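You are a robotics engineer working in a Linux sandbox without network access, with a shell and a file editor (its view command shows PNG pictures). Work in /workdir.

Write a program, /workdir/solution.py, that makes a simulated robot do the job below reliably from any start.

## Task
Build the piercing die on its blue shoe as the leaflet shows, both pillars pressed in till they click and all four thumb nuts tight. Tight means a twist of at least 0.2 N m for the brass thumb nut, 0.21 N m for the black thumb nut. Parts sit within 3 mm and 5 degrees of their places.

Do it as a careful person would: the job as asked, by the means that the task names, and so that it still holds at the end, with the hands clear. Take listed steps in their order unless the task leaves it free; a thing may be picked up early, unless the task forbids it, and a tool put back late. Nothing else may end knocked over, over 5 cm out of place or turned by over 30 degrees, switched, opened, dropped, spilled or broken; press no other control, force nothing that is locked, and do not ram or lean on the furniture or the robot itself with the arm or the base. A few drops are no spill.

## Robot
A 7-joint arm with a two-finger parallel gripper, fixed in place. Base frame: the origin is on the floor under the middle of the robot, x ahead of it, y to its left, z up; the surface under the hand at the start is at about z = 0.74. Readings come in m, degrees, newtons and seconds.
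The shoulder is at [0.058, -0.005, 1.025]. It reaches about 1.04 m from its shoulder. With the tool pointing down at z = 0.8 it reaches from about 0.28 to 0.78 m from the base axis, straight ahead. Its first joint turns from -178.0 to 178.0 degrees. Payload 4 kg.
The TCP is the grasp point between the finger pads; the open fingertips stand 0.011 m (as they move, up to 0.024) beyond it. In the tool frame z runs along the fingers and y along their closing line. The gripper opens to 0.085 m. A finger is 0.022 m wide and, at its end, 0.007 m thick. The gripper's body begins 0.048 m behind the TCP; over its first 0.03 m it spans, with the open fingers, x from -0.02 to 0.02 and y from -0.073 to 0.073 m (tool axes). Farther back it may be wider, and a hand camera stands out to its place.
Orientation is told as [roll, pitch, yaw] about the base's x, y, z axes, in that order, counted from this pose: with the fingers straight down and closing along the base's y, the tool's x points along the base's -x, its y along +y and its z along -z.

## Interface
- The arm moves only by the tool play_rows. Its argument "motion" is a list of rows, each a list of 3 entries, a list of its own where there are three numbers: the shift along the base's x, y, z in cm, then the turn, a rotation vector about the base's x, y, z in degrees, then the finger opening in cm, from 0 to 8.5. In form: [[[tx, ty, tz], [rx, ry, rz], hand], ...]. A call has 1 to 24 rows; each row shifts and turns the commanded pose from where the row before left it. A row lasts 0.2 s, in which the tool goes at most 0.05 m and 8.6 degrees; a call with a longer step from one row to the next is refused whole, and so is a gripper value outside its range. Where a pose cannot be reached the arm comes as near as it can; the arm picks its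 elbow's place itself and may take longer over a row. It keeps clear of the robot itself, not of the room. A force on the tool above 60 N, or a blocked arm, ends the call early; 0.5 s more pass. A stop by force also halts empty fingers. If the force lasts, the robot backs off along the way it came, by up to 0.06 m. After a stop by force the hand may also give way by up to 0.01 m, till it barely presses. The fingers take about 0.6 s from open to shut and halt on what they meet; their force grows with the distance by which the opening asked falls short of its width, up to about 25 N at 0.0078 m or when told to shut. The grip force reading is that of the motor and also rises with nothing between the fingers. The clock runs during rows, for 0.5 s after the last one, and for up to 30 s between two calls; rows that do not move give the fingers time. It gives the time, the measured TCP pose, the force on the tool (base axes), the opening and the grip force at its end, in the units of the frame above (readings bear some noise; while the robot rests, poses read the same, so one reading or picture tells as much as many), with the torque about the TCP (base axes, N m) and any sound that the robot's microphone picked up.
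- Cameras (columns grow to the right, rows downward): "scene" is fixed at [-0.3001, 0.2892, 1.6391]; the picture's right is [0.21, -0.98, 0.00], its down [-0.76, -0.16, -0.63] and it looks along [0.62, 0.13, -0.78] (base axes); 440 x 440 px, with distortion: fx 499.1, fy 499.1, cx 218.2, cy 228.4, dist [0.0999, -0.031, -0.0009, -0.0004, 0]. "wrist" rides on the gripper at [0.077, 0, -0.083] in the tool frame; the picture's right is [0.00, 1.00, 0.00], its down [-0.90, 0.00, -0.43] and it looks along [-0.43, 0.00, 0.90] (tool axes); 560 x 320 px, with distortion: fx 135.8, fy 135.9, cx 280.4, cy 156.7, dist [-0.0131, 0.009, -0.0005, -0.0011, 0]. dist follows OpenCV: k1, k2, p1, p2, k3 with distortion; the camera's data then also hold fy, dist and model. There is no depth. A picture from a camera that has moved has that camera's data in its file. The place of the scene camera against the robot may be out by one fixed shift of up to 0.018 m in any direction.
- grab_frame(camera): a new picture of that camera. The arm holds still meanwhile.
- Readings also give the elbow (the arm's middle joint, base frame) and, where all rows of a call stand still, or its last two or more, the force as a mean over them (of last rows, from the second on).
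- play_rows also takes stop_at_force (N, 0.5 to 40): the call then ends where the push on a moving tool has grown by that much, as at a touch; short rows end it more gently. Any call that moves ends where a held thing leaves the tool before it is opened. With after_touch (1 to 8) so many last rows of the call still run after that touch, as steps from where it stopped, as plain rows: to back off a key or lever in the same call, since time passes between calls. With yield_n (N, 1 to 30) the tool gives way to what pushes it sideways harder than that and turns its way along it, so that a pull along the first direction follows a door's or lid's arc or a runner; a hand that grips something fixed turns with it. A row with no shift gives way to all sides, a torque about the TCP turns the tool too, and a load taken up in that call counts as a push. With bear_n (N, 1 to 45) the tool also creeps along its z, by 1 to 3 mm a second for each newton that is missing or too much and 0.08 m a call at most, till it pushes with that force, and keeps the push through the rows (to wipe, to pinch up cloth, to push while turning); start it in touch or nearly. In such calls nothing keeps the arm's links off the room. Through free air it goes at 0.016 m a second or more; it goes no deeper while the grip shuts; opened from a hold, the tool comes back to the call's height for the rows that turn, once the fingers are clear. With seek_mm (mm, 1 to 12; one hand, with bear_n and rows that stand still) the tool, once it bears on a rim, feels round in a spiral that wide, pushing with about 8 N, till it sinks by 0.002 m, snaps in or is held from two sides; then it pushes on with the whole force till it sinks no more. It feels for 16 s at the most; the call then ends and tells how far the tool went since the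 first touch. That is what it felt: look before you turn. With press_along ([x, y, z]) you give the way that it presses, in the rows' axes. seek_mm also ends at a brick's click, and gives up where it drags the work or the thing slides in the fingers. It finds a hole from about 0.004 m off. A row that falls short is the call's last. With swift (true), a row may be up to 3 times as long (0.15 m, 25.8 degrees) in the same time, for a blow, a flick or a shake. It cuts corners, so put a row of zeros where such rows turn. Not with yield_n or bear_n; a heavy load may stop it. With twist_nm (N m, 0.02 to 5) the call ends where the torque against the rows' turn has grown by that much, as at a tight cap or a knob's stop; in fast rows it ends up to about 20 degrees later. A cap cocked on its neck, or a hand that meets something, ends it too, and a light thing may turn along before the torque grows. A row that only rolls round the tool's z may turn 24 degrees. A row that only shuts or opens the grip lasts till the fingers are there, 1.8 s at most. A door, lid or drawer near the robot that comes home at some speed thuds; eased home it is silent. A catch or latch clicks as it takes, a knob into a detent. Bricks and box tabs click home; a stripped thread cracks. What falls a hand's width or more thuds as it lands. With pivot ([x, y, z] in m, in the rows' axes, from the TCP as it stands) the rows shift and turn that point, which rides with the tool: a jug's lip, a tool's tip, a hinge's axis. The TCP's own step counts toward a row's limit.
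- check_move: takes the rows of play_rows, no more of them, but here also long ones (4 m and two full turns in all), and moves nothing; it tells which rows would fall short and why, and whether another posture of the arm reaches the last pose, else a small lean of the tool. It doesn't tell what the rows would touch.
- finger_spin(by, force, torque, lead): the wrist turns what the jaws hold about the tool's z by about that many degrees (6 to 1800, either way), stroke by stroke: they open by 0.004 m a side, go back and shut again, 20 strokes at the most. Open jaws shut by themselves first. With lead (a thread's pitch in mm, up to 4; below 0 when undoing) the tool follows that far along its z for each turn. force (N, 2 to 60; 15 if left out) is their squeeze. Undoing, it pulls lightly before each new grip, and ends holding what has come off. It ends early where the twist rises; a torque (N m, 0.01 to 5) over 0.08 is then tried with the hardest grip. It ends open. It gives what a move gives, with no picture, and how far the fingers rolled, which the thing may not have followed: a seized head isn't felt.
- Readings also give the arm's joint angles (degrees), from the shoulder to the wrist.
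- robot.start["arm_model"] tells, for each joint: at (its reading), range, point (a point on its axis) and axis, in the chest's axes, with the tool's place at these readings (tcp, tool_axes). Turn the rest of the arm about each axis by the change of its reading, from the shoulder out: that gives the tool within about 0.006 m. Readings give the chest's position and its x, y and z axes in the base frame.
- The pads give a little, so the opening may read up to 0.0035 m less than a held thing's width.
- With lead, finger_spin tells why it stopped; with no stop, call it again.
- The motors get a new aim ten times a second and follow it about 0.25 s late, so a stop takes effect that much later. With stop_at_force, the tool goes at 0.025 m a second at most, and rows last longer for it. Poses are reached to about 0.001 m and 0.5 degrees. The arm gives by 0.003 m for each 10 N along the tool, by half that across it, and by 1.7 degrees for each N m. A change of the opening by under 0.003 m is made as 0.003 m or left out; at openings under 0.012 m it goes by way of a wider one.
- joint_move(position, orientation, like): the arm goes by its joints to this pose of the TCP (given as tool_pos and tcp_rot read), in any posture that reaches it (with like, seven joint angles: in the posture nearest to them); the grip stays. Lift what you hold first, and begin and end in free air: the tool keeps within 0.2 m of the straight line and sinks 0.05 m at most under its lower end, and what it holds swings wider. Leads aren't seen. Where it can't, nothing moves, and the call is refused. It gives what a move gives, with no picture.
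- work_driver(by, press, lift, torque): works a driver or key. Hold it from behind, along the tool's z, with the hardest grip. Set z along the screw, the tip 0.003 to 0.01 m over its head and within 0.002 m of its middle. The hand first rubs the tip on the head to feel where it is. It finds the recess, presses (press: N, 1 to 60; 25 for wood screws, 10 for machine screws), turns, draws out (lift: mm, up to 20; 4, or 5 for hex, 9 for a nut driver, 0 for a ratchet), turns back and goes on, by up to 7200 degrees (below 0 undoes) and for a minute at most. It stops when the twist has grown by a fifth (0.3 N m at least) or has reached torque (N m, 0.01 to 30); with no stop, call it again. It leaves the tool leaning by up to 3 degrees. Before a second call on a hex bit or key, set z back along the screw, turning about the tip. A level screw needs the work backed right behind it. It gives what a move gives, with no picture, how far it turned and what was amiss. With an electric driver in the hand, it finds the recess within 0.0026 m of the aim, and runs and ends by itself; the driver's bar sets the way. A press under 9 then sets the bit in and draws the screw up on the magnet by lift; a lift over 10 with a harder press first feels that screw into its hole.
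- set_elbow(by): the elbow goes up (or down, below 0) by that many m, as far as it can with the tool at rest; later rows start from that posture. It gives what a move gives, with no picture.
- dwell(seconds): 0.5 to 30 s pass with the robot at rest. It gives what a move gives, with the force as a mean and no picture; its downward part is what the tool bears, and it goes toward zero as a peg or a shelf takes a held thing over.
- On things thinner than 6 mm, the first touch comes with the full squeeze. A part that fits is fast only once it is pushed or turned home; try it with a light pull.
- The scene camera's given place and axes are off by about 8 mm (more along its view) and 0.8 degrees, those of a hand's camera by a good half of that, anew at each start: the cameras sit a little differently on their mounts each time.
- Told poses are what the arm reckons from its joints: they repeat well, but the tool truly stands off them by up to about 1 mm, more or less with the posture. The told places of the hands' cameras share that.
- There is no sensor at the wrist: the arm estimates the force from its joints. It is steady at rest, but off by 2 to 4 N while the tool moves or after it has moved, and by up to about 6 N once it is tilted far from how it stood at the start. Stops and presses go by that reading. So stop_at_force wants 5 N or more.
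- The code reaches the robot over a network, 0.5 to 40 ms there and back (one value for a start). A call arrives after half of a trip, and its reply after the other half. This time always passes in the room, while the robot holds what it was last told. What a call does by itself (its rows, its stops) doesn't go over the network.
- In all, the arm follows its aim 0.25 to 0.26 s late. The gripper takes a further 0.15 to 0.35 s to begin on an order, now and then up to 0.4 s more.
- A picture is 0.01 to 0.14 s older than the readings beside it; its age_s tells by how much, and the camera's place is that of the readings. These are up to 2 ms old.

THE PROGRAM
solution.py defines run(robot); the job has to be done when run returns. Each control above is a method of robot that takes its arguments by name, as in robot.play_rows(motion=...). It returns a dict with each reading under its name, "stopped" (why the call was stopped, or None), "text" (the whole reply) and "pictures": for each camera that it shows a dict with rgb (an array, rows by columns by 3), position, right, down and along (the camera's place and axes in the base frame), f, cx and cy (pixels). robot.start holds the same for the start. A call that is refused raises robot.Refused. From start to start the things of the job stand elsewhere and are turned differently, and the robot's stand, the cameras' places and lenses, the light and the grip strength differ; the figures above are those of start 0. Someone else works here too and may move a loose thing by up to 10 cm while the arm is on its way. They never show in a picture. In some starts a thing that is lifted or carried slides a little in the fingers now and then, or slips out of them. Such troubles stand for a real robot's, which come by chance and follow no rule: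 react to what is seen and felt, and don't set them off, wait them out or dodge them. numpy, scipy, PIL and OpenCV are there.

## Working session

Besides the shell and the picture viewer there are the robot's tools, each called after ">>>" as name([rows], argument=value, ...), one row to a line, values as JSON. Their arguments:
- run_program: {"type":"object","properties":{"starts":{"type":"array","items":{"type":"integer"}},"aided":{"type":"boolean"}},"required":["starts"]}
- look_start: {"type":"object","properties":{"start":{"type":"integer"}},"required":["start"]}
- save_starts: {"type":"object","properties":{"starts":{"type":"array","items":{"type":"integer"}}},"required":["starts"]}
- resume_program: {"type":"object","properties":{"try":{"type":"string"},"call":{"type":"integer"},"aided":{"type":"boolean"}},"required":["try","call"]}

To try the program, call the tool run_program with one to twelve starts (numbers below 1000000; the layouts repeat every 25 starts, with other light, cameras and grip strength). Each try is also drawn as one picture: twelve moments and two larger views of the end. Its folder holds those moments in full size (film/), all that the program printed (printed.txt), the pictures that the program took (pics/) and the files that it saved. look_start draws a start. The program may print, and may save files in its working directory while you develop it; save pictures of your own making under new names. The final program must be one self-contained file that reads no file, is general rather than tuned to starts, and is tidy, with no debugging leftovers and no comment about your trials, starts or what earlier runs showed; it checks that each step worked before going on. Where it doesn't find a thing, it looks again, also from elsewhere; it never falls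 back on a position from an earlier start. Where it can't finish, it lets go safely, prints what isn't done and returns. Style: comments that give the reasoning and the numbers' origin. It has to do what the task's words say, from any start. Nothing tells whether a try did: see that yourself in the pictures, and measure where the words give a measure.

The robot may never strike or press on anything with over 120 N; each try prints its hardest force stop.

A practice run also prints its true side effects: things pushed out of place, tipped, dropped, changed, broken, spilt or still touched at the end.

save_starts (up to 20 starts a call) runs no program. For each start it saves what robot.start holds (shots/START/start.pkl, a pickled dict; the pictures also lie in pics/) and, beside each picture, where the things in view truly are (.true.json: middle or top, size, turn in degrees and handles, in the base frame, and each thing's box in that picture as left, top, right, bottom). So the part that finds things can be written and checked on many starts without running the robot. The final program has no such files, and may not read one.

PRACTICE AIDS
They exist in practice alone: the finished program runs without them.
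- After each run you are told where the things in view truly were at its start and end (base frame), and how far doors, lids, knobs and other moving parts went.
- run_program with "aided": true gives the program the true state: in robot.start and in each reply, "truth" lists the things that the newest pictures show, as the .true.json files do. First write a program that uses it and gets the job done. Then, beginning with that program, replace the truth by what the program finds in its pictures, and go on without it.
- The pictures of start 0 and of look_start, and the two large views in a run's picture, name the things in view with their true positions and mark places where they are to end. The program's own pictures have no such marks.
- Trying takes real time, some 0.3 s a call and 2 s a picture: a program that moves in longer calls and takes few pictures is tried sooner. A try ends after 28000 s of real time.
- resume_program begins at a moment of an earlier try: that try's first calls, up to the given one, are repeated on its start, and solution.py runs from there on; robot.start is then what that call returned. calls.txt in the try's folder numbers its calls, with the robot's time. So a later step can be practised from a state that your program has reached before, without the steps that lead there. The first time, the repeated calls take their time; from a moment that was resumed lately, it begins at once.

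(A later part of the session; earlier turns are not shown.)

View /workdir/tmp/s0.png

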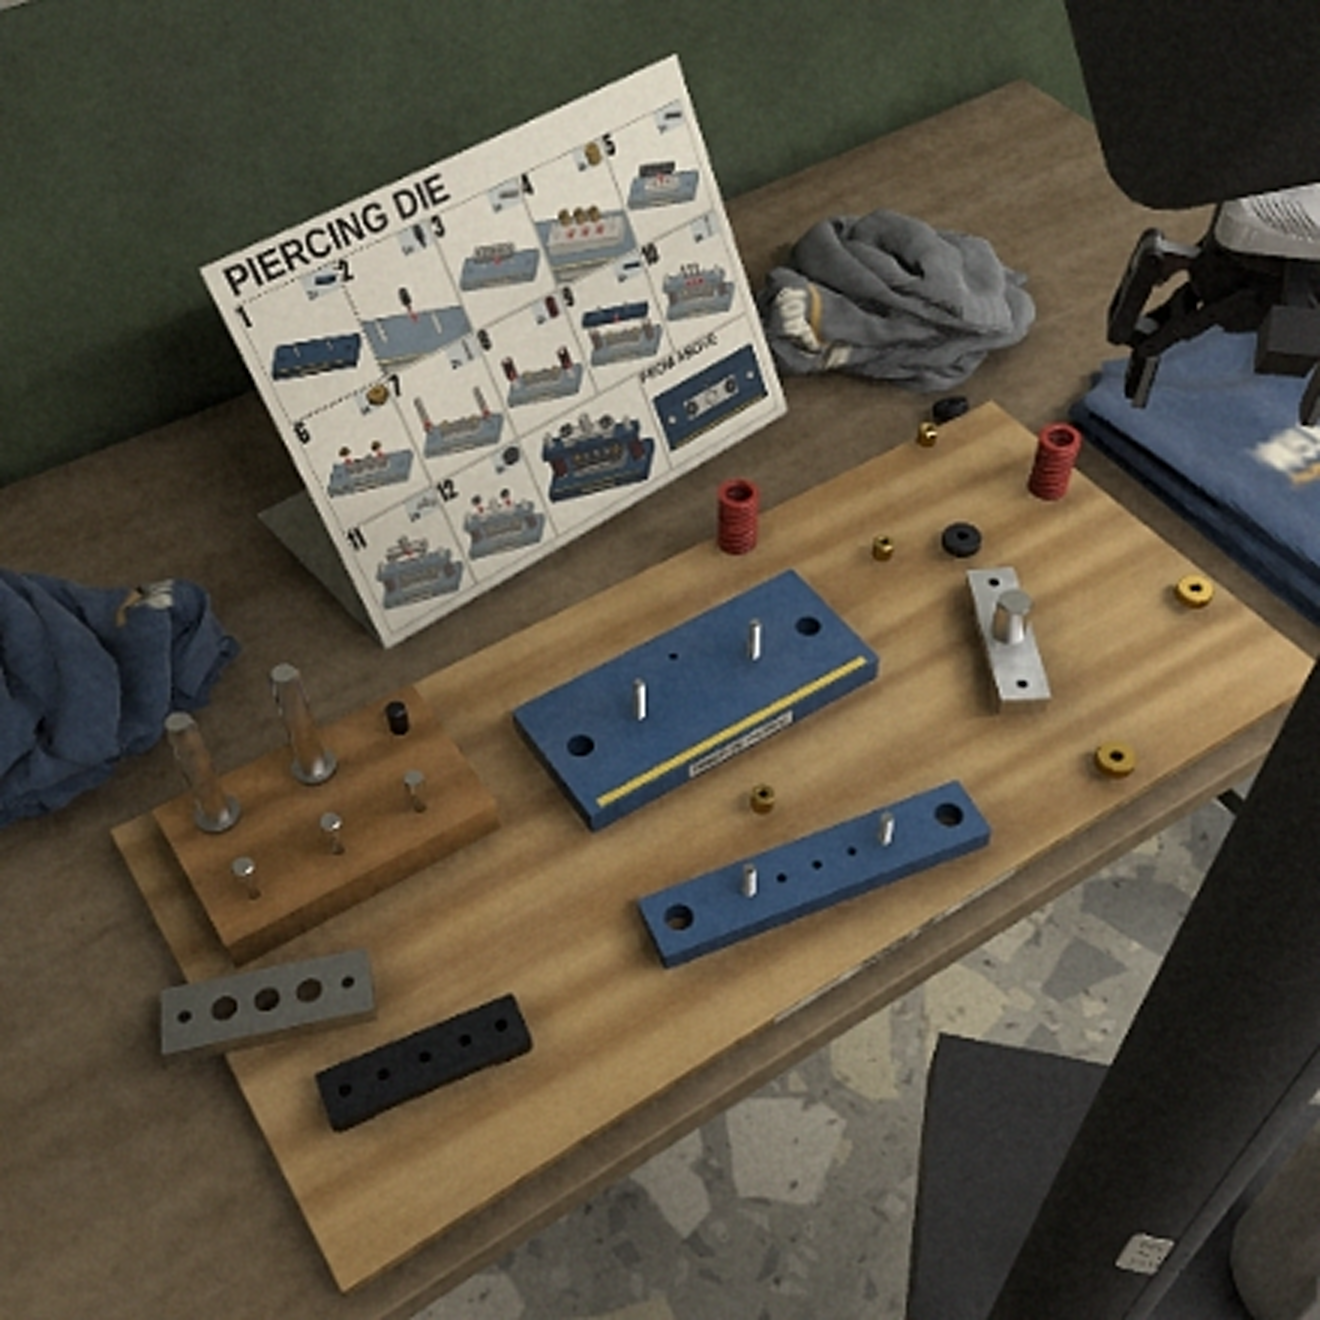

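View /workdir/tmp/mont0.png

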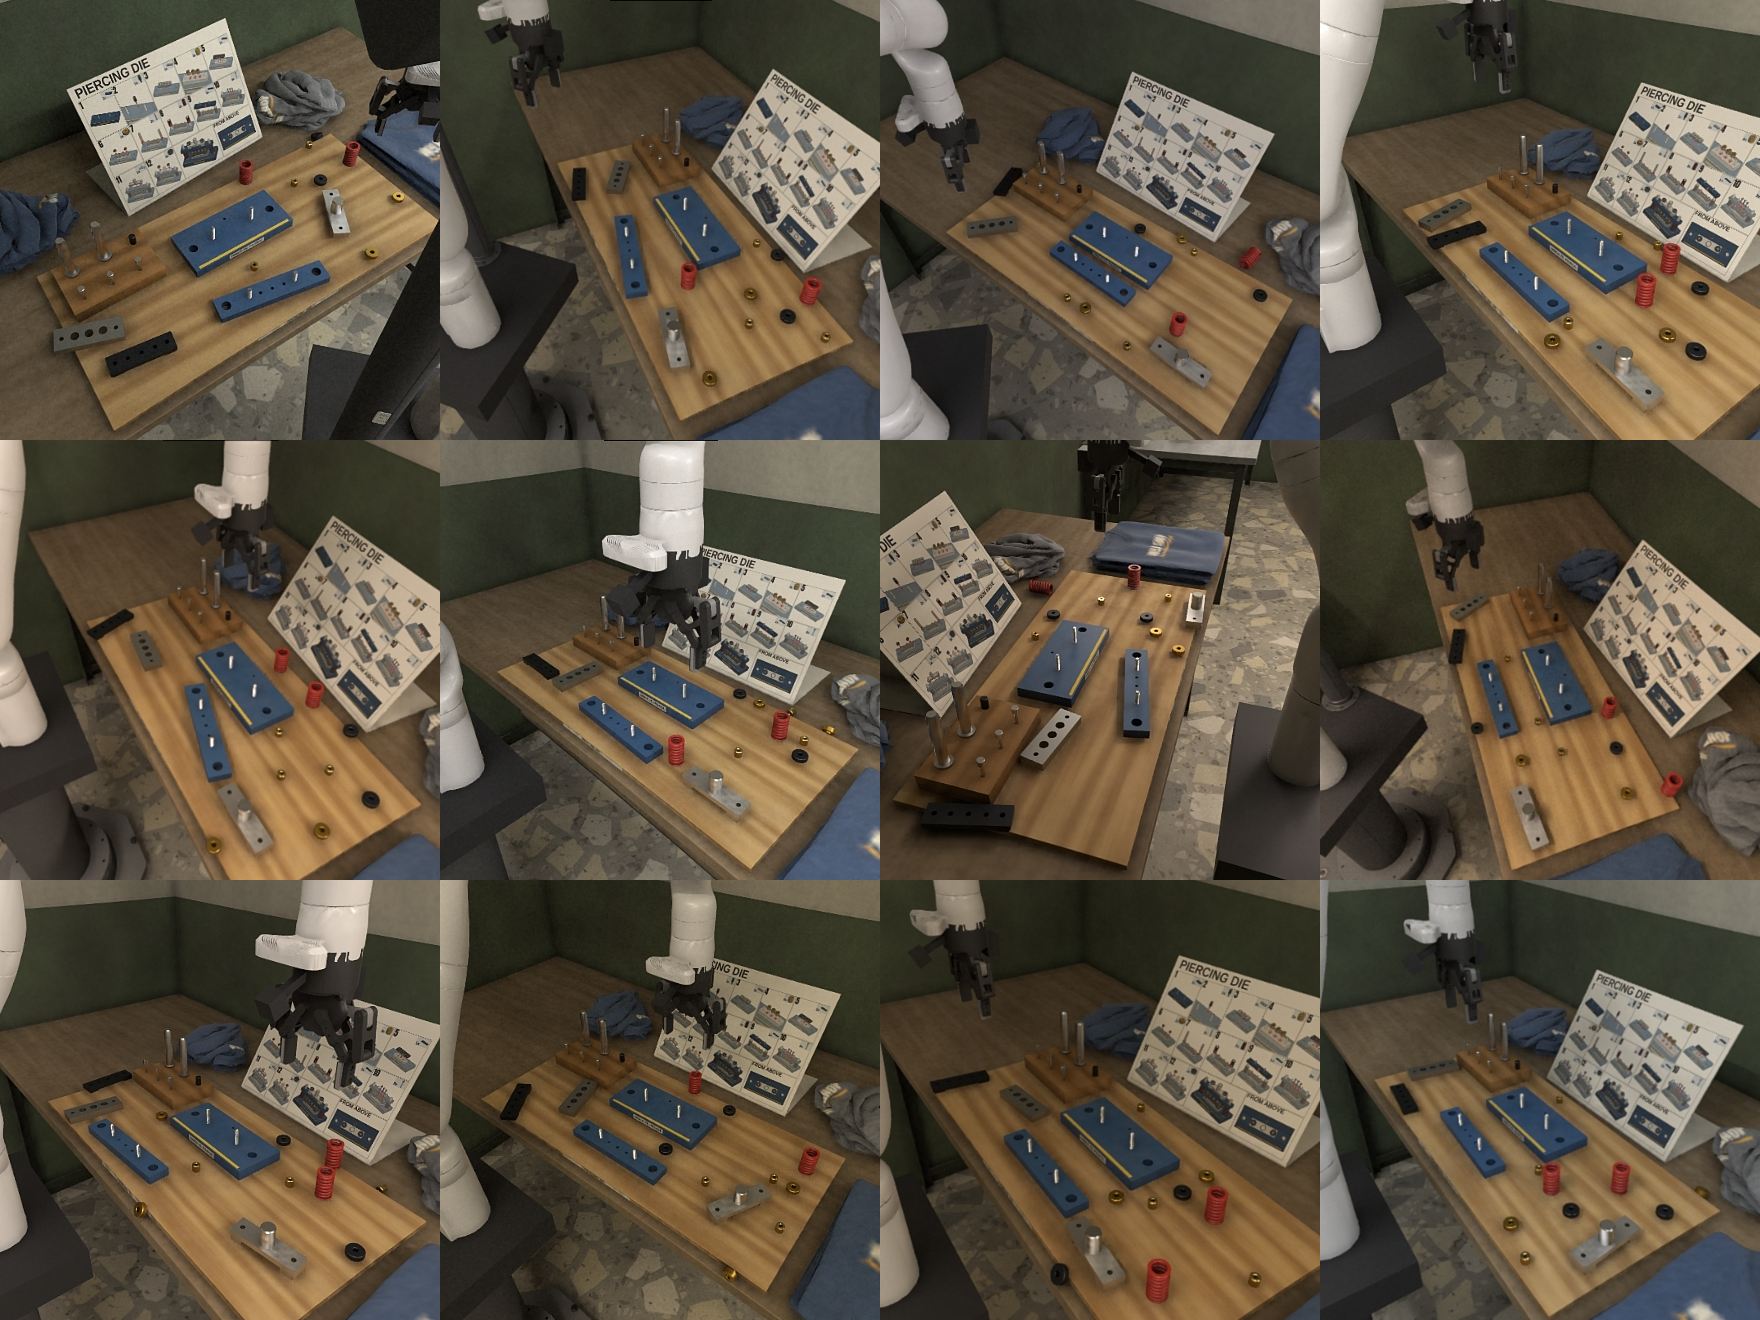

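>>> save_starts(starts=[20,21,22,23,24,25,26,27,28,29,30,31,32,33,34,35,36,37,38,39])

```text
shots/20: start.pkl, pics/000_scene.true.json, pics/000_wrist.true.json
shots/21: start.pkl, pics/000_scene.true.json, pics/000_wrist.true.json
shots/22: start.pkl, pics/000_scene.true.json, pics/000_wrist.true.json
shots/23: start.pkl, pics/000_scene.true.json, pics/000_wrist.true.json
shots/24: start.pkl, pics/000_scene.true.json, pics/000_wrist.true.json
shots/25: start.pkl, pics/000_scene.true.json, pics/000_wrist.true.json
shots/26: start.pkl, pics/000_scene.true.json, pics/000_wrist.true.json
shots/27: start.pkl, pics/000_scene.true.json, pics/000_wrist.true.json
shots/28: start.pkl, pics/000_scene.true.json, pics/000_wrist.true.json
shots/29: start.pkl, pics/000_scene.true.json, pics/000_wrist.true.json
shots/30: start.pkl, pics/000_scene.true.json, pics/000_wrist.true.json
shots/31: start.pkl, pics/000_scene.true.json, pics/000_wrist.true.json
shots/32: start.pkl, pics/000_scene.true.json, pics/000_wrist.true.json
shots/33: start.pkl, pics/000_scene.true.json, pics/000_wrist.true.json
shots/34: start.pkl, pics/000_scene.true.json, pics/000_wrist.true.json
shots/35: start.pkl, pics/000_scene.true.json, pics/000_wrist.true.json
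shots/36: start.pkl, pics/000_scene.true.json, pics/000_wrist.true.json
shots/37: start.pkl, pics/000_scene.true.json, pics/000_wrist.true.json
shots/38: start.pkl, pics/000_scene.true.json, pics/000_wrist.true.json
shots/39: start.pkl, pics/000_scene.true.json, pics/000_wrist.true.json
```

```bash
cd /workdir; cat > tmp/a.py <<'E'
import pickle, json, numpy as np, cv2
ims=[]
for s in range(12,28):
    d=pickle.load(open(f'shots/{s}/start.pkl','rb'))
    p=d['pictures']['scene']
    ims.append(p['rgb'][:,:,::-1])
cv2.imwrite(f'tmp/mont12.png',np.vstack([np.hstack(ims[i*4:i*4+4]) for i in range(4)]))
for s in range(28):
    T={}
    for c in ['scene','wrist']:
        for t in json.load(open(f'shots/{s}/pics/000_{c}.true.json'))['things']:
            T[(t['name'],tuple(t['centre']))]=t
    for k,t in T.items():
        if t['tilt']!=0 or (t['foot_top_z'][0]<0.7515): print(s,t)
E
python3 tmp/a.py
```

```text
2 {'name': 'die spring', 'centre': [0.813, 0.314, 0.755], 'size': [0.032, 0.03, 0.055], 'yaw': -50.0, 'tilt': 90, 'foot_top_z': [0.733, 0.777], 'box': [246, 267, 260, 275]}
2 {'name': 'stripper plate', 'centre': [0.203, 0.669, 0.755], 'size': [0.128, 0.036, 0.013], 'yaw': 67.0, 'tilt': 9, 'foot_top_z': [0.74, 0.771], 'box': [347, 133, 394, 162]}
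5 {'name': 'die button', 'centre': [0.667, -0.372, 0.748], 'size': [0.016, 0.015, 0.016], 'yaw': 87.0, 'tilt': 90, 'foot_top_z': [0.74, 0.755]}
6 {'name': 'die spring', 'centre': [0.689, -0.408, 0.755], 'size': [0.032, 0.03, 0.055], 'yaw': 89.0, 'tilt': 90, 'foot_top_z': [0.735, 0.775], 'box': [230, 181, 242, 202]}
8 {'name': 'die button', 'centre': [0.664, -0.332, 0.748], 'size': [0.016, 0.015, 0.016], 'yaw': 90.0, 'tilt': 90, 'foot_top_z': [0.737, 0.758], 'box': [280, 182, 284, 188]}
11 {'name': 'brass thumb nut', 'centre': [0.661, -0.281, 0.75], 'size': [0.026, 0.025, 0.014], 'yaw': -111.0, 'tilt': 28, 'foot_top_z': [0.736, 0.764], 'box': [144, 200, 155, 205]}
20 {'name': 'die spring', 'centre': [0.695, -0.307, 0.755], 'size': [0.032, 0.03, 0.055], 'yaw': 102.0, 'tilt': 90, 'foot_top_z': [0.74, 0.77], 'box': [163, 177, 181, 195]}
27 {'name': 'die spring', 'centre': [0.813, 0.314, 0.755], 'size': [0.032, 0.03, 0.055], 'yaw': -50.0, 'tilt': 90, 'foot_top_z': [0.733, 0.777], 'box': [256, 236, 271, 250]}
27 {'name': 'stripper plate', 'centre': [0.203, 0.669, 0.755], 'size': [0.128, 0.036, 0.013], 'yaw': 67.0, 'tilt': 9, 'foot_top_z': [0.74, 0.771], 'box': [379, 51, 432, 96]}
```

View /workdir/tmp/mont12.png

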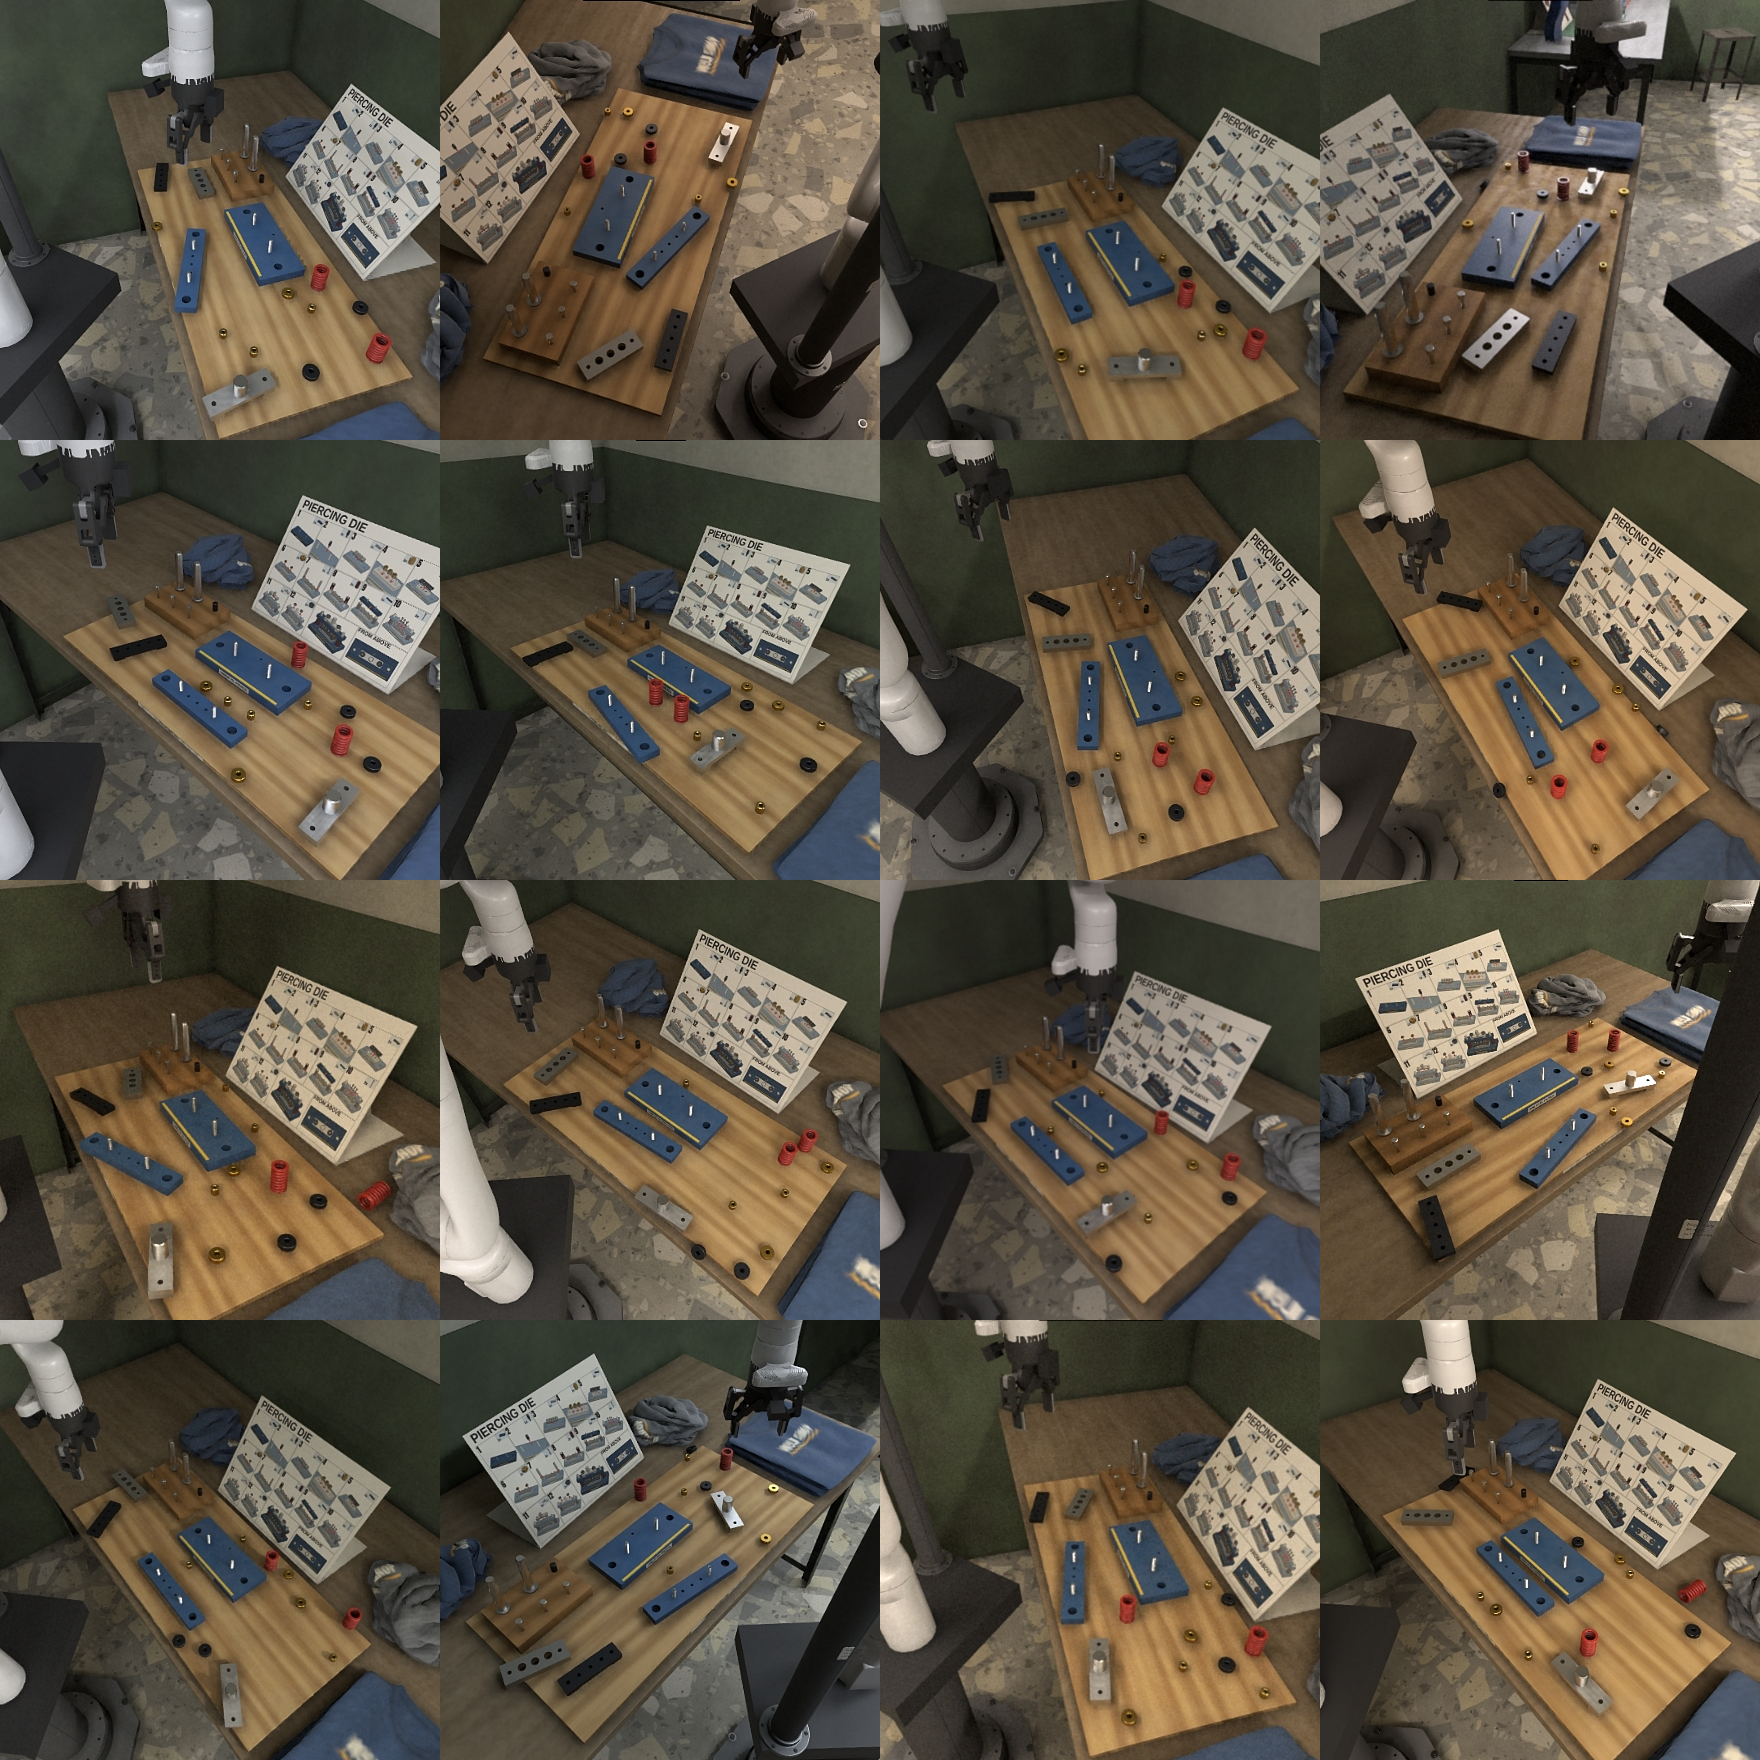

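```bash
cd /workdir; cat > tmp/geo.py <<'E'
import numpy as np, cv2, pickle, json
def K(p): return np.array([[p['f'],0,p['cx']],[0,p['fy'],p['cy']],[0,0,1.]])
def Rc(p): return np.array([p['right'],p['down'],p['along']]).T
def ray(p,uv):
    n=cv2.undistortPoints(np.array(uv,float).reshape(-1,1,2),K(p),np.array(p['dist'],float)).reshape(-1,2)
    return np.c_[n,np.ones(len(n))]@Rc(p).T
def hit(p,uv,z):
    r=ray(p,uv); c=np.array(p['position']); return c+r*((z-c[2])/r[:,2])[:,None]
def start(s): return pickle.load(open(f'/workdir/shots/{s}/start.pkl','rb'))
E
cd tmp; python3 -c "
from geo import *
p=start(0)['pictures']['scene']
P=hit(p,(np.array([[387,648],[787,412],[258,515]])-1)/3,0.74); print(P)
d=P[1]-P[0]; print(np.linalg.norm(d), np.degrees(np.arctan2(d[1],d[0])))
u=d/np.linalg.norm(d); c=np.array(p['position'])
for q,b in (([200,268],P[0]),([677,54],P[1])):
    r=ray(p,(np.array(q)-1)/3)[0]; t=((b-c)@u)/(r@u); print(c+t*r)
print('board',hit(p,(np.array([[112,830],[990,402],[1312,662],[345,1290]])-1)/3,0.752))
print('shoe',hit(p,(np.array([[513,712],[793,569],[879,658],[594,815]])-1)/3,0.772))
"
```

```text
[[0.40855012 0.65420776 0.74      ]
 [0.7509703  0.3888107  0.74      ]
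 [0.5272672  0.80630319 0.74      ]]
0.4332287848465966 -37.77792263539101
[0.50819382 0.7827699  1.00076911]
[0.84696635 0.51266658 1.00752234]
board [[ 0.19955731  0.78262941  0.752     ]
 [ 0.78594256  0.21229854  0.752     ]
 [ 0.53020377 -0.04598756  0.752     ]
 [-0.06340036  0.5189223   0.752     ]]
shoe [[0.34328835 0.53157328 0.772     ]
 [0.52869275 0.35181392 0.772     ]
 [0.45032732 0.27444913 0.772     ]
 [0.26680571 0.45226454 0.772     ]]
```

```bash
cd /workdir/tmp; python3 -c "
from geo import *
p=start(10)['pictures']['scene']
cv2.imwrite('s.png',cv2.resize(p['rgb'][:,:,::-1],None,fx=2.5,fy=2.5,interpolation=cv2.INTER_CUBIC))
"
```

```text
(no output)
```

View /workdir/tmp/s.png

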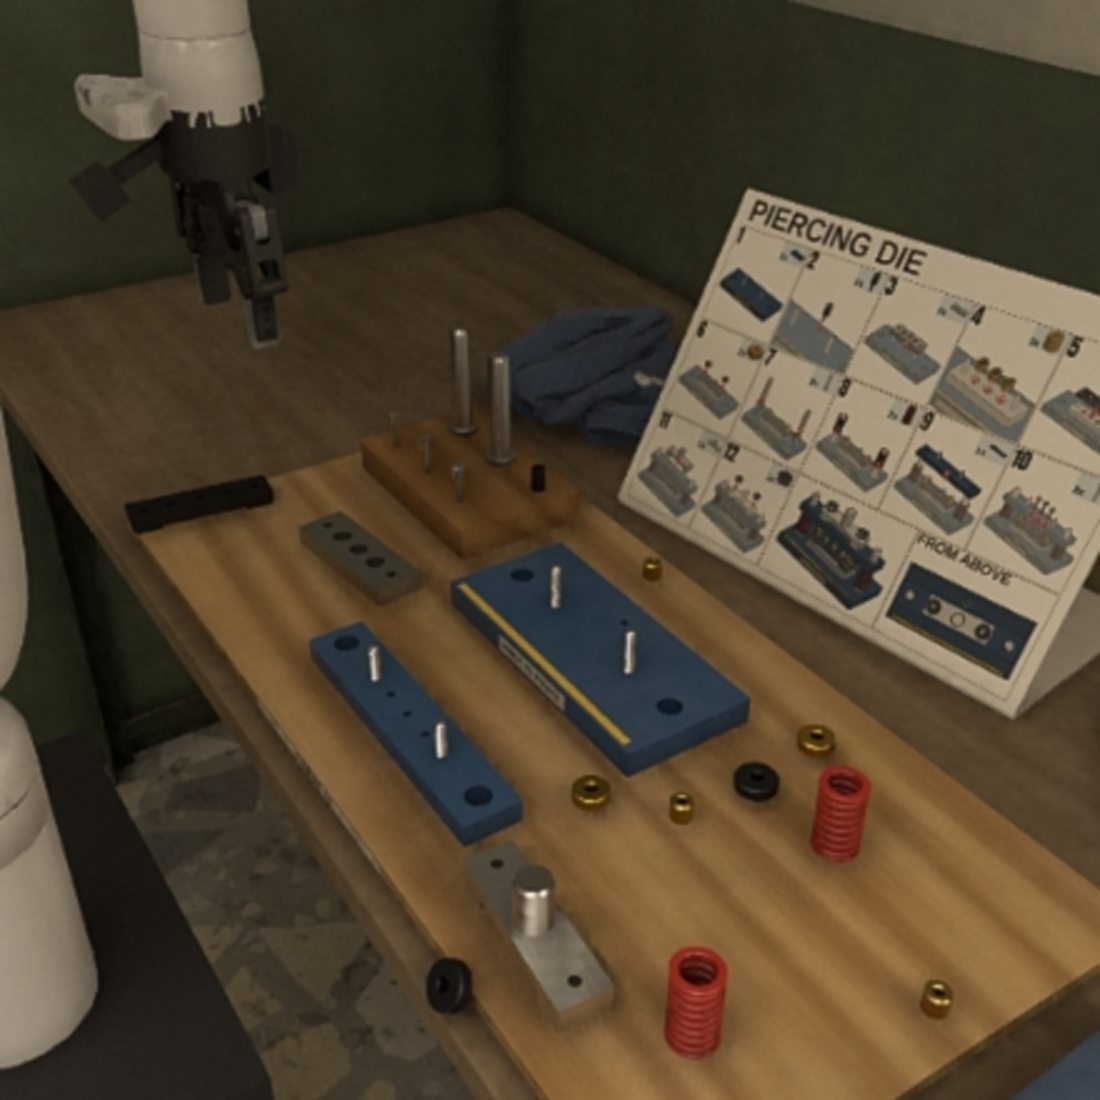

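```bash
cd /workdir/tmp; python3 -c "
from geo import *
p=start(10)['pictures']['scene']
P=hit(p,(np.array([[620,500],[1015,715]])-1)/2.5,0.74); print(P)
d=P[1]-P[0]; print(np.linalg.norm(d), np.degrees(np.arctan2(d[1],d[0])))
u=d/np.linalg.norm(d); c=np.array(p['position'])
for q,b in (([748,190],P[0]),):
    r=ray(p,(np.array(q)-1)/2.5)[0]; t=((b-c)@u)/(r@u); print(c+t*r)
print('shoe',hit(p,(np.array([[450,582],[562,543],[750,697],[630,748]])-1)/2.5,0.772))
"
cd /workdir; cat > solution.py <<'E'
import numpy as np, cv2, os, time, pickle, sys
from scipy.spatial.transform import Rotation as Rot
R0=np.diag([-1.,1,-1])
def rot_of(r): return Rot.from_euler('xyz',r['tcp_rot'],degrees=True).as_matrix()@R0
class Arm:
    def __init__(s,robot):
        s.robot=robot; s.r=robot.start; s.p=np.array(s.r['tool_pos']); s.R=rot_of(s.r); s.w=8.5
    def go(s,p,R=None,w=None,step=0.04,dstep=8,**kw):
        p=np.array(p,float); R=s.R if R is None else R; w=s.w if w is None else w
        rv=np.degrees(Rot.from_matrix(R@s.R.T).as_rotvec()); d=p-s.p
        n=max(1,int(np.ceil(max(np.linalg.norm(d)/step,np.linalg.norm(rv)/dstep))))
        rows=[[(d/n*100).tolist(),(rv/n).tolist(),w]]*n
        for i in range(0,n,24):
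            t=time.time()
            s.r=s.robot.play_rows(motion=rows[i:i+24],**kw)
        s.p,s.R,s.w=p,R,w
        return s.r
def run(robot):
    print(os.getcwd(), os.listdir('.'), os.path.exists('/workdir/tmp/geo.py'), sys.version)
    a=Arm(robot)
    n=np.array([-0.855,0,0.52]); up=np.array([0.52,0,0.855])
    R=Rot.from_euler('y',-34,degrees=True).as_matrix()@R0
    r=a.go([0.55,0.15,1.0],R)
    print(r['text'],r.keys(),r['pictures'].keys())
    for v in (0.23,0.15,0.07):
        for y in (0.30,0.22,0.14,0.06,-0.02):
            P=np.array([0.685,y,0.74])+up*v
            c=P+0.16*n
            r=a.go(c-R@np.array([0.077,0,-0.083]),R)
            print(r['tool_pos'],a.p.round(4),r['tcp_rot'],r['stopped'],r['joint angles'],r['time'],list(r['pictures']))
            g=robot.grab_frame(camera='wrist')
    print(g['text'])
E
```

```text
[[ 0.6880178   0.27144266  0.74      ]
 [ 0.74911215 -0.14682778  0.74      ]]
0.4227087437470572 -81.6899023898684
[0.83479922 0.29288217 1.0046219 ]
shoe [[ 0.46014328  0.19866852  0.772     ]
 [ 0.57095628  0.19736182  0.772     ]
 [ 0.56941906 -0.05144987  0.772     ]
 [ 0.46296461 -0.04829949  0.772     ]]
```

```bash
cd /workdir; python3 - <<'E'
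s=open('solution.py').read()
i=s.index("    n=np.array([-0.855")
s=s[:i]+'''    Z=Rot.from_euler('z',8,degrees=True).as_matrix()
    n=Z@np.array([-0.87,0,0.49]); up=Z@np.array([0.49,0,0.87]); u=Z@np.array([0,-1,0.])
    R=Z@Rot.from_euler('y',-35,degrees=True).as_matrix()@R0
    r=a.go([0.55,0.2,1.0],R)
    print(r['text'],r.keys(),r['pictures'].keys())
    for k,v in enumerate((0.22,0.14,0.06)):
        for y in (0.05,0.13,0.21,0.29,0.37)[::(-1)**k]:
            P=np.array([0.688,0.271,0.74])+up*v+u*y
            c=P+0.155*n
            r=a.go(c-R@np.array([0.077,0,-0.083]),R)
            print(r['tool_pos'],a.p.round(4),r['tcp_rot'],r['stopped'],r['joint angles'],r['time'],list(r['pictures']))
            g=robot.grab_frame(camera='wrist')
    print(g['text'])
'''
open('solution.py','w').write(s)
E
```

```text
(no output)
```

>>> run_program(starts=[10])

```text
start 10: the program ran to its end; ended at 21 s after 31 calls; force stops 0; side effects: none; picture: runs/004_start10/film.png
truly, at the start (base frame, m): die spring middle [0.369, -0.242, 0.779], turned 110.0 degrees; die spring middle [0.537, -0.179, 0.779], turned 116.0 degrees; die block middle [0.423, 0.288, 0.76], turned 96.0 degrees; stripper plate middle [0.342, 0.448, 0.758], turned -7.0 degrees; punch holder middle [0.355, 0.07, 0.775], turned -90.0 degrees; shank plate middle [0.329, -0.14, 0.779], turned 85.0 degrees; stop pin middle [0.595, 0.27, 0.785], turned -90.0 degrees; die button middle [0.468, -0.105, 0.76], turned 103.0 degrees; piercing punch middle [0.525, 0.41, 0.785], turned -90.0 degrees; die button middle [0.624, 0.135, 0.76], turned 28.0 degrees; piercing punch middle [0.525, 0.35, 0.785], turned -90.0 degrees; die button middle [0.496, -0.302, 0.76], turned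 -45.0 degrees; piercing punch middle [0.525, 0.29, 0.785], turned -90.0 degrees; guide pillar middle [0.595, 0.405, 0.825], turned -90.0 degrees; guide pillar middle [0.595, 0.335, 0.825], turned -90.0 degrees; brass thumb nut middle [0.589, -0.104, 0.759], turned -153.0 degrees
truly, at the end (base frame, m): die spring middle [0.369, -0.242, 0.779], turned 110.0 degrees; die spring middle [0.537, -0.179, 0.779], turned 116.0 degrees; die block middle [0.423, 0.288, 0.76], turned 96.0 degrees; stripper plate middle [0.342, 0.448, 0.758], turned -7.0 degrees; punch holder middle [0.355, 0.07, 0.775], turned -90.0 degrees; shank plate middle [0.329, -0.14, 0.779], turned 85.0 degrees; stop pin middle [0.595, 0.27, 0.785], turned -90.0 degrees; die button middle [0.468, -0.105, 0.76], turned 103.0 degrees; piercing punch middle [0.525, 0.41, 0.785], turned -90.0 degrees; die button middle [0.624, 0.135, 0.76], turned 28.0 degrees; piercing punch middle [0.525, 0.35, 0.785], turned -90.0 degrees; die button middle [0.496, -0.302, 0.76], turned -45.0 degrees; piercing punch middle [0.525, 0.29, 0.785], turned -90.0 degrees; guide pillar middle [0.595, 0.405, 0.825], turned -90.0 degrees; guide pillar middle [0.595, 0.335, 0.825], turned -90.0 degrees; brass thumb nut middle [0.589, -0.104, 0.759], turned -153.0 degrees
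 0.9993]
tcp_rot: [0.1, -34.7, 7.7]
wrist_force: [0.9, 0.0, -0.5]
torque: [0.23, -0.15, 0.11]
width: 0.0852
grip_force: 0.0
joint angles: [33.1, 13.9, 5.2, 110.8, 25.2, 24.5, 139.2]
elbow: [0.1479, 0.0512, 1.433]
joints allow a turn about the tool's z of: [360.0, -70.0]
chest position: [0.0, 0.0001, 1.025]
chest axes: [[1.0, 0.0, 0.0], [0.0, 1.0, 0.0], [0.0, 0.0, 1.0]] dict_keys(['stopped', 'text', 'time', 'tool_pos', 'tcp_rot', 'wrist_force', 'torque', 'width', 'grip_force', 'joint angles', 'elbow', "joints allow a turn about the tool's z of", 'chest position', 'chest axes', 'pictures']) dict_keys([])
[0.7784, 0.233, 0.9841] [0.7778 0.2331 0.9835] [0.1, -34.7, 7.7] None [19.9, 42.4, -2.0, 65.5, 14.0, 38.9, 158.5] 3.5 []
[0.7889, 0.1539, 0.9837] [0.7889 0.1539 0.9835] [0.1, -34.8, 7.7] None [7.6, 41.1, -10.5, 69.1, 17.1, 36.4, 163.6] 5.2 []
[0.7996, 0.0747, 0.9831] [0.8    0.0747 0.9835] [0.1, -34.8, 7.8] None [-7.4, 42.8, -24.6, 69.3, 25.8, 37.2, 165.8] 6.2 []
[0.8118, -0.0046, 0.9837] [ 0.8112 -0.0045  0.9835] [0.1, -34.8, 7.7] None [-20.9, 47.3, -39.0, 66.1, 35.1, 41.3, 168.7] 7.3 []
[0.8223, -0.0832, 0.9839] [ 0.8223 -0.0838  0.9835] [0.1, -34.9, 7.9] None [-30.5, 53.0, -49.5, 60.4, 40.7, 46.4, 175.2] 8.6 []
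[0.784, -0.0882, 0.9145] [ 0.7835 -0.0892  0.9139] [0.0, -35.0, 7.9] None [-35.2, 53.0, -48.1, 76.2, 48.2, 33.6, 166.5] 9.7 []
[0.7727, -0.0099, 0.9142] [ 0.7724 -0.01    0.9139] [-0.1, -34.9, 7.9] None [-26.3, 48.6, -42.3, 81.4, 50.7, 30.1, 154.3] 10.8 []
[0.7615, 0.0695, 0.9145] [0.7612 0.0692 0.9139] [-0.2, -34.9, 8.0] None [-15.6, 45.6, -36.7, 84.0, 53.2, 29.0, 142.6] 11.7 []
[0.7506, 0.1483, 0.9145] [0.7501 0.1484 0.9139] [-0.1, -35.0, 7.8] None [-4.6, 44.6, -32.2, 83.6, 55.3, 30.4, 132.5] 12.6 []
[0.7394, 0.2271, 0.9136] [0.739  0.2277 0.9139] [-0.2, -35.0, 7.9] None [5.9, 45.5, -29.2, 80.6, 56.7, 33.9, 124.7] 13.6 []
[0.7006, 0.2224, 0.8447] [0.7001 0.2222 0.8443] [0.1, -35.0, 7.9] None [12.9, 45.3, -16.3, 92.8, 68.8, 20.3, 105.4] 15.3 []
[0.7115, 0.1441, 0.8452] [0.7113 0.143  0.8443] [0.2, -35.0, 8.0] None [2.7, 44.1, -17.7, 95.9, 69.5, 15.1, 112.1] 16.2 []
[0.7227, 0.0655, 0.8457] [0.7224 0.0638 0.8443] [0.1, -34.9, 7.9] None [-10.0, 45.0, -23.5, 96.1, 67.6, 13.9, 123.2] 17.9 []
[0.7344, -0.0144, 0.8444] [ 0.7335 -0.0154  0.8443] [0.1, -34.9, 7.9] None [-24.5, 48.7, -33.2, 93.4, 64.4, 16.4, 138.0] 19.6 []
[0.7451, -0.0944, 0.8444] [ 0.7447 -0.0947  0.8443] [0.1, -34.9, 7.9] None [-37.3, 54.3, -43.5, 88.1, 60.5, 22.0, 154.0] 20.9 []
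taken
```

```bash
cd /workdir; ls runs/004_start10 runs/004_start10/pics | head -60; head -5 runs/004_start10/printed.txt; head -5 runs/004_start10/calls.txt; python3 -c "
import cv2,glob,numpy as np
f=sorted(glob.glob('runs/004_start10/pics/*wrist.png'))[-15:]
ims=[cv2.resize(cv2.imread(x)[::-1,::-1][70:250,170:390],None,fx=2,fy=2,interpolation=cv2.INTER_CUBIC) for x in f]
cv2.imwrite('tmp/m.png',np.vstack([np.hstack(ims[0:5]),np.hstack(ims[5:10][::-1]),np.hstack(ims[10:15])]))
cv2.imwrite('tmp/s.png',cv2.resize(cv2.imread(f[7]),None,fx=2,fy=2,interpolation=cv2.INTER_CUBIC))
"
```

```text
runs/004_start10:
calls.txt
film
film.png
pics
printed.txt
solution.py

runs/004_start10/pics:
000_scene.json
000_scene.png
000_wrist.json
000_wrist.png
003_wrist.json
003_wrist.png
006_wrist.json
006_wrist.png
008_wrist.json
008_wrist.png
010_wrist.json
010_wrist.png
012_wrist.json
012_wrist.png
014_wrist.json
014_wrist.png
017_wrist.json
017_wrist.png
019_wrist.json
019_wrist.png
021_wrist.json
021_wrist.png
023_wrist.json
023_wrist.png
025_wrist.json
025_wrist.png
028_wrist.json
028_wrist.png
030_wrist.json
030_wrist.png
032_wrist.json
032_wrist.png
034_wrist.json
034_wrist.png
/workdir/runs/004_start10 ['.link', 'solution.py', 'printed.txt', 'pics'] True 3.13.15 (main, Aug  5 2026, 12:25:43) [GCC 15.3.0]
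time: 1.7
tool_pos: [0.5495, 0.1996, 0.9993]
tcp_rot: [0.1, -34.7, 7.7]
wrist_force: [0.9, 0.0, -0.5]
1 1.7 s play_rows
2 3.5 s play_rows
3 3.5 s grab_frame
4 5.2 s play_rows
5 5.2 s grab_frame
```

View /workdir/tmp/s.png

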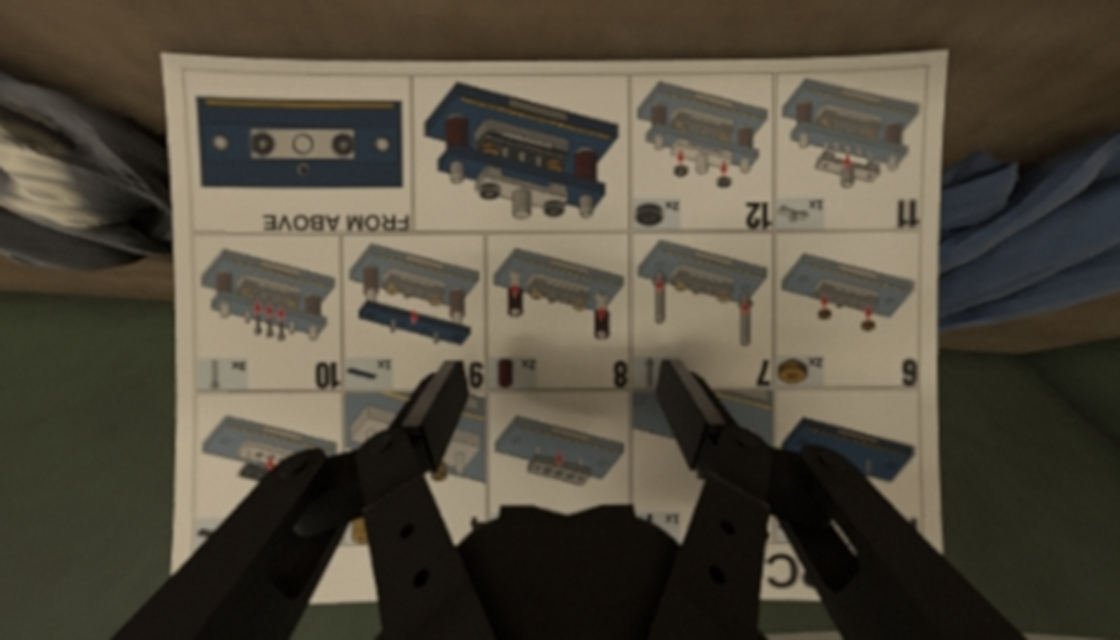

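```bash
cd /workdir; cat > tmp/fuse.py <<'E'
import cv2,glob,numpy as np,json
from geo import *
f=sorted(glob.glob('/workdir/runs/004_start10/pics/*wrist.png'))[-15:]
S=4000 # px/m
Z=np.array([[np.cos(.143),-np.sin(.143),0],[np.sin(.143),np.cos(.143),0],[0,0,1]])
up=Z@np.array([0.49,0,0.87]); u=Z@np.array([0,-1,0.])
O=np.array([0.688,0.271,0.74])
U,V=np.meshgrid(np.arange(-.03,.46,1/S),np.arange(.33,-.03,-1/S))
P=O+U[...,None]*u+V[...,None]*up
def rect(x):
    p=json.load(open(x[:-3]+'json')); im=cv2.imread(x)
    q=(P-np.array(p['position']))@Rc(p); n=q[...,:2]/q[...,2:]; r2=(n**2).sum(-1); k=p['dist']
    n=n*(1+k[0]*r2+k[1]*r2*r2)[...,None]
    mx=(n[...,0]*p['f']+p['cx']).astype('f4'); my=(n[...,1]*p['fy']+p['cy']).astype('f4')
    m=np.zeros((320,560),np.float32); m[8:172,60:500]=1; m[172:245,240:320]=1
    m=cv2.GaussianBlur(cv2.erode(m,np.ones((5,5))),(0,0),2)
    return cv2.remap(im,mx,my,cv2.INTER_LANCZOS4).astype('f4'),cv2.remap(m,mx,my,cv2.INTER_LINEAR)
A=[rect(x) for x in f]
acc=A[2][0]*A[2][1][...,None]; W=A[2][1].copy()+1e-4
for i in [1,3,0,4,7,6,8,5,9,12,11,13,10,14]:
    im,m=A[i]; ref=acc/W[...,None]
    g=lambda a:cv2.resize(cv2.cvtColor(a,cv2.COLOR_BGR2GRAY),None,fx=.25,fy=.25,interpolation=cv2.INTER_AREA)
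    mm=cv2.resize(((m>.9)&(W>.9)&(U>0)&(U<.43)&(V>0)&(V<.3)).astype('u1'),None,fx=.25,fy=.25,interpolation=cv2.INTER_NEAREST)
    mm=cv2.erode(mm,np.ones((9,9),'u1'))
    H=np.eye(3,dtype='f4')
    try:
        for gs in (9,3): cc,H=cv2.findTransformECC(g(im),g(ref),H,cv2.MOTION_HOMOGRAPHY,(3,100,1e-6),mm,gs)
    except Exception as e: print('x',i); continue
    D=np.array([[4,0,1.5],[0,4,1.5],[0,0,1]]); H=D@H@np.linalg.inv(D); print(i,cc)
    if cc<0.85: continue
    sz=im.shape[1::-1]; im=cv2.warpPerspective(im,H,sz); m=cv2.warpPerspective(m,H,sz)
    acc+=im*m[...,None]; W+=m
ref=(acc/W[...,None]/255)**2.2
x=ref.copy()
for _ in range(25): x*=cv2.GaussianBlur(ref/(cv2.GaussianBlur(x,(0,0),4.)+1e-4),(0,0),4.)
cv2.imwrite('/workdir/tmp/leaf.png',np.clip(x**(1/2.2)*255*1.5,0,255))
E
cd tmp; python3 fuse.py
```

```text
1 0.9901087515051442
3 0.9876810031604151
0 0.9826757721041678
4 0.985596919525187
7 0.9323423926358437
6 0.9681872887658626
8 0.964111296784074
5 0.9544638857057438
9 0.9407099780466354
12 0.9443888107763478
11 0.9359800191677176
13 0.9436917008528052
10 0.883588689266115
14 0.9387547043587013[ WARN:0@18.331] global loadsave.cpp:1063 imwrite_ Unsupported depth image for selected encoder is fallbacked to CV_8U.
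```

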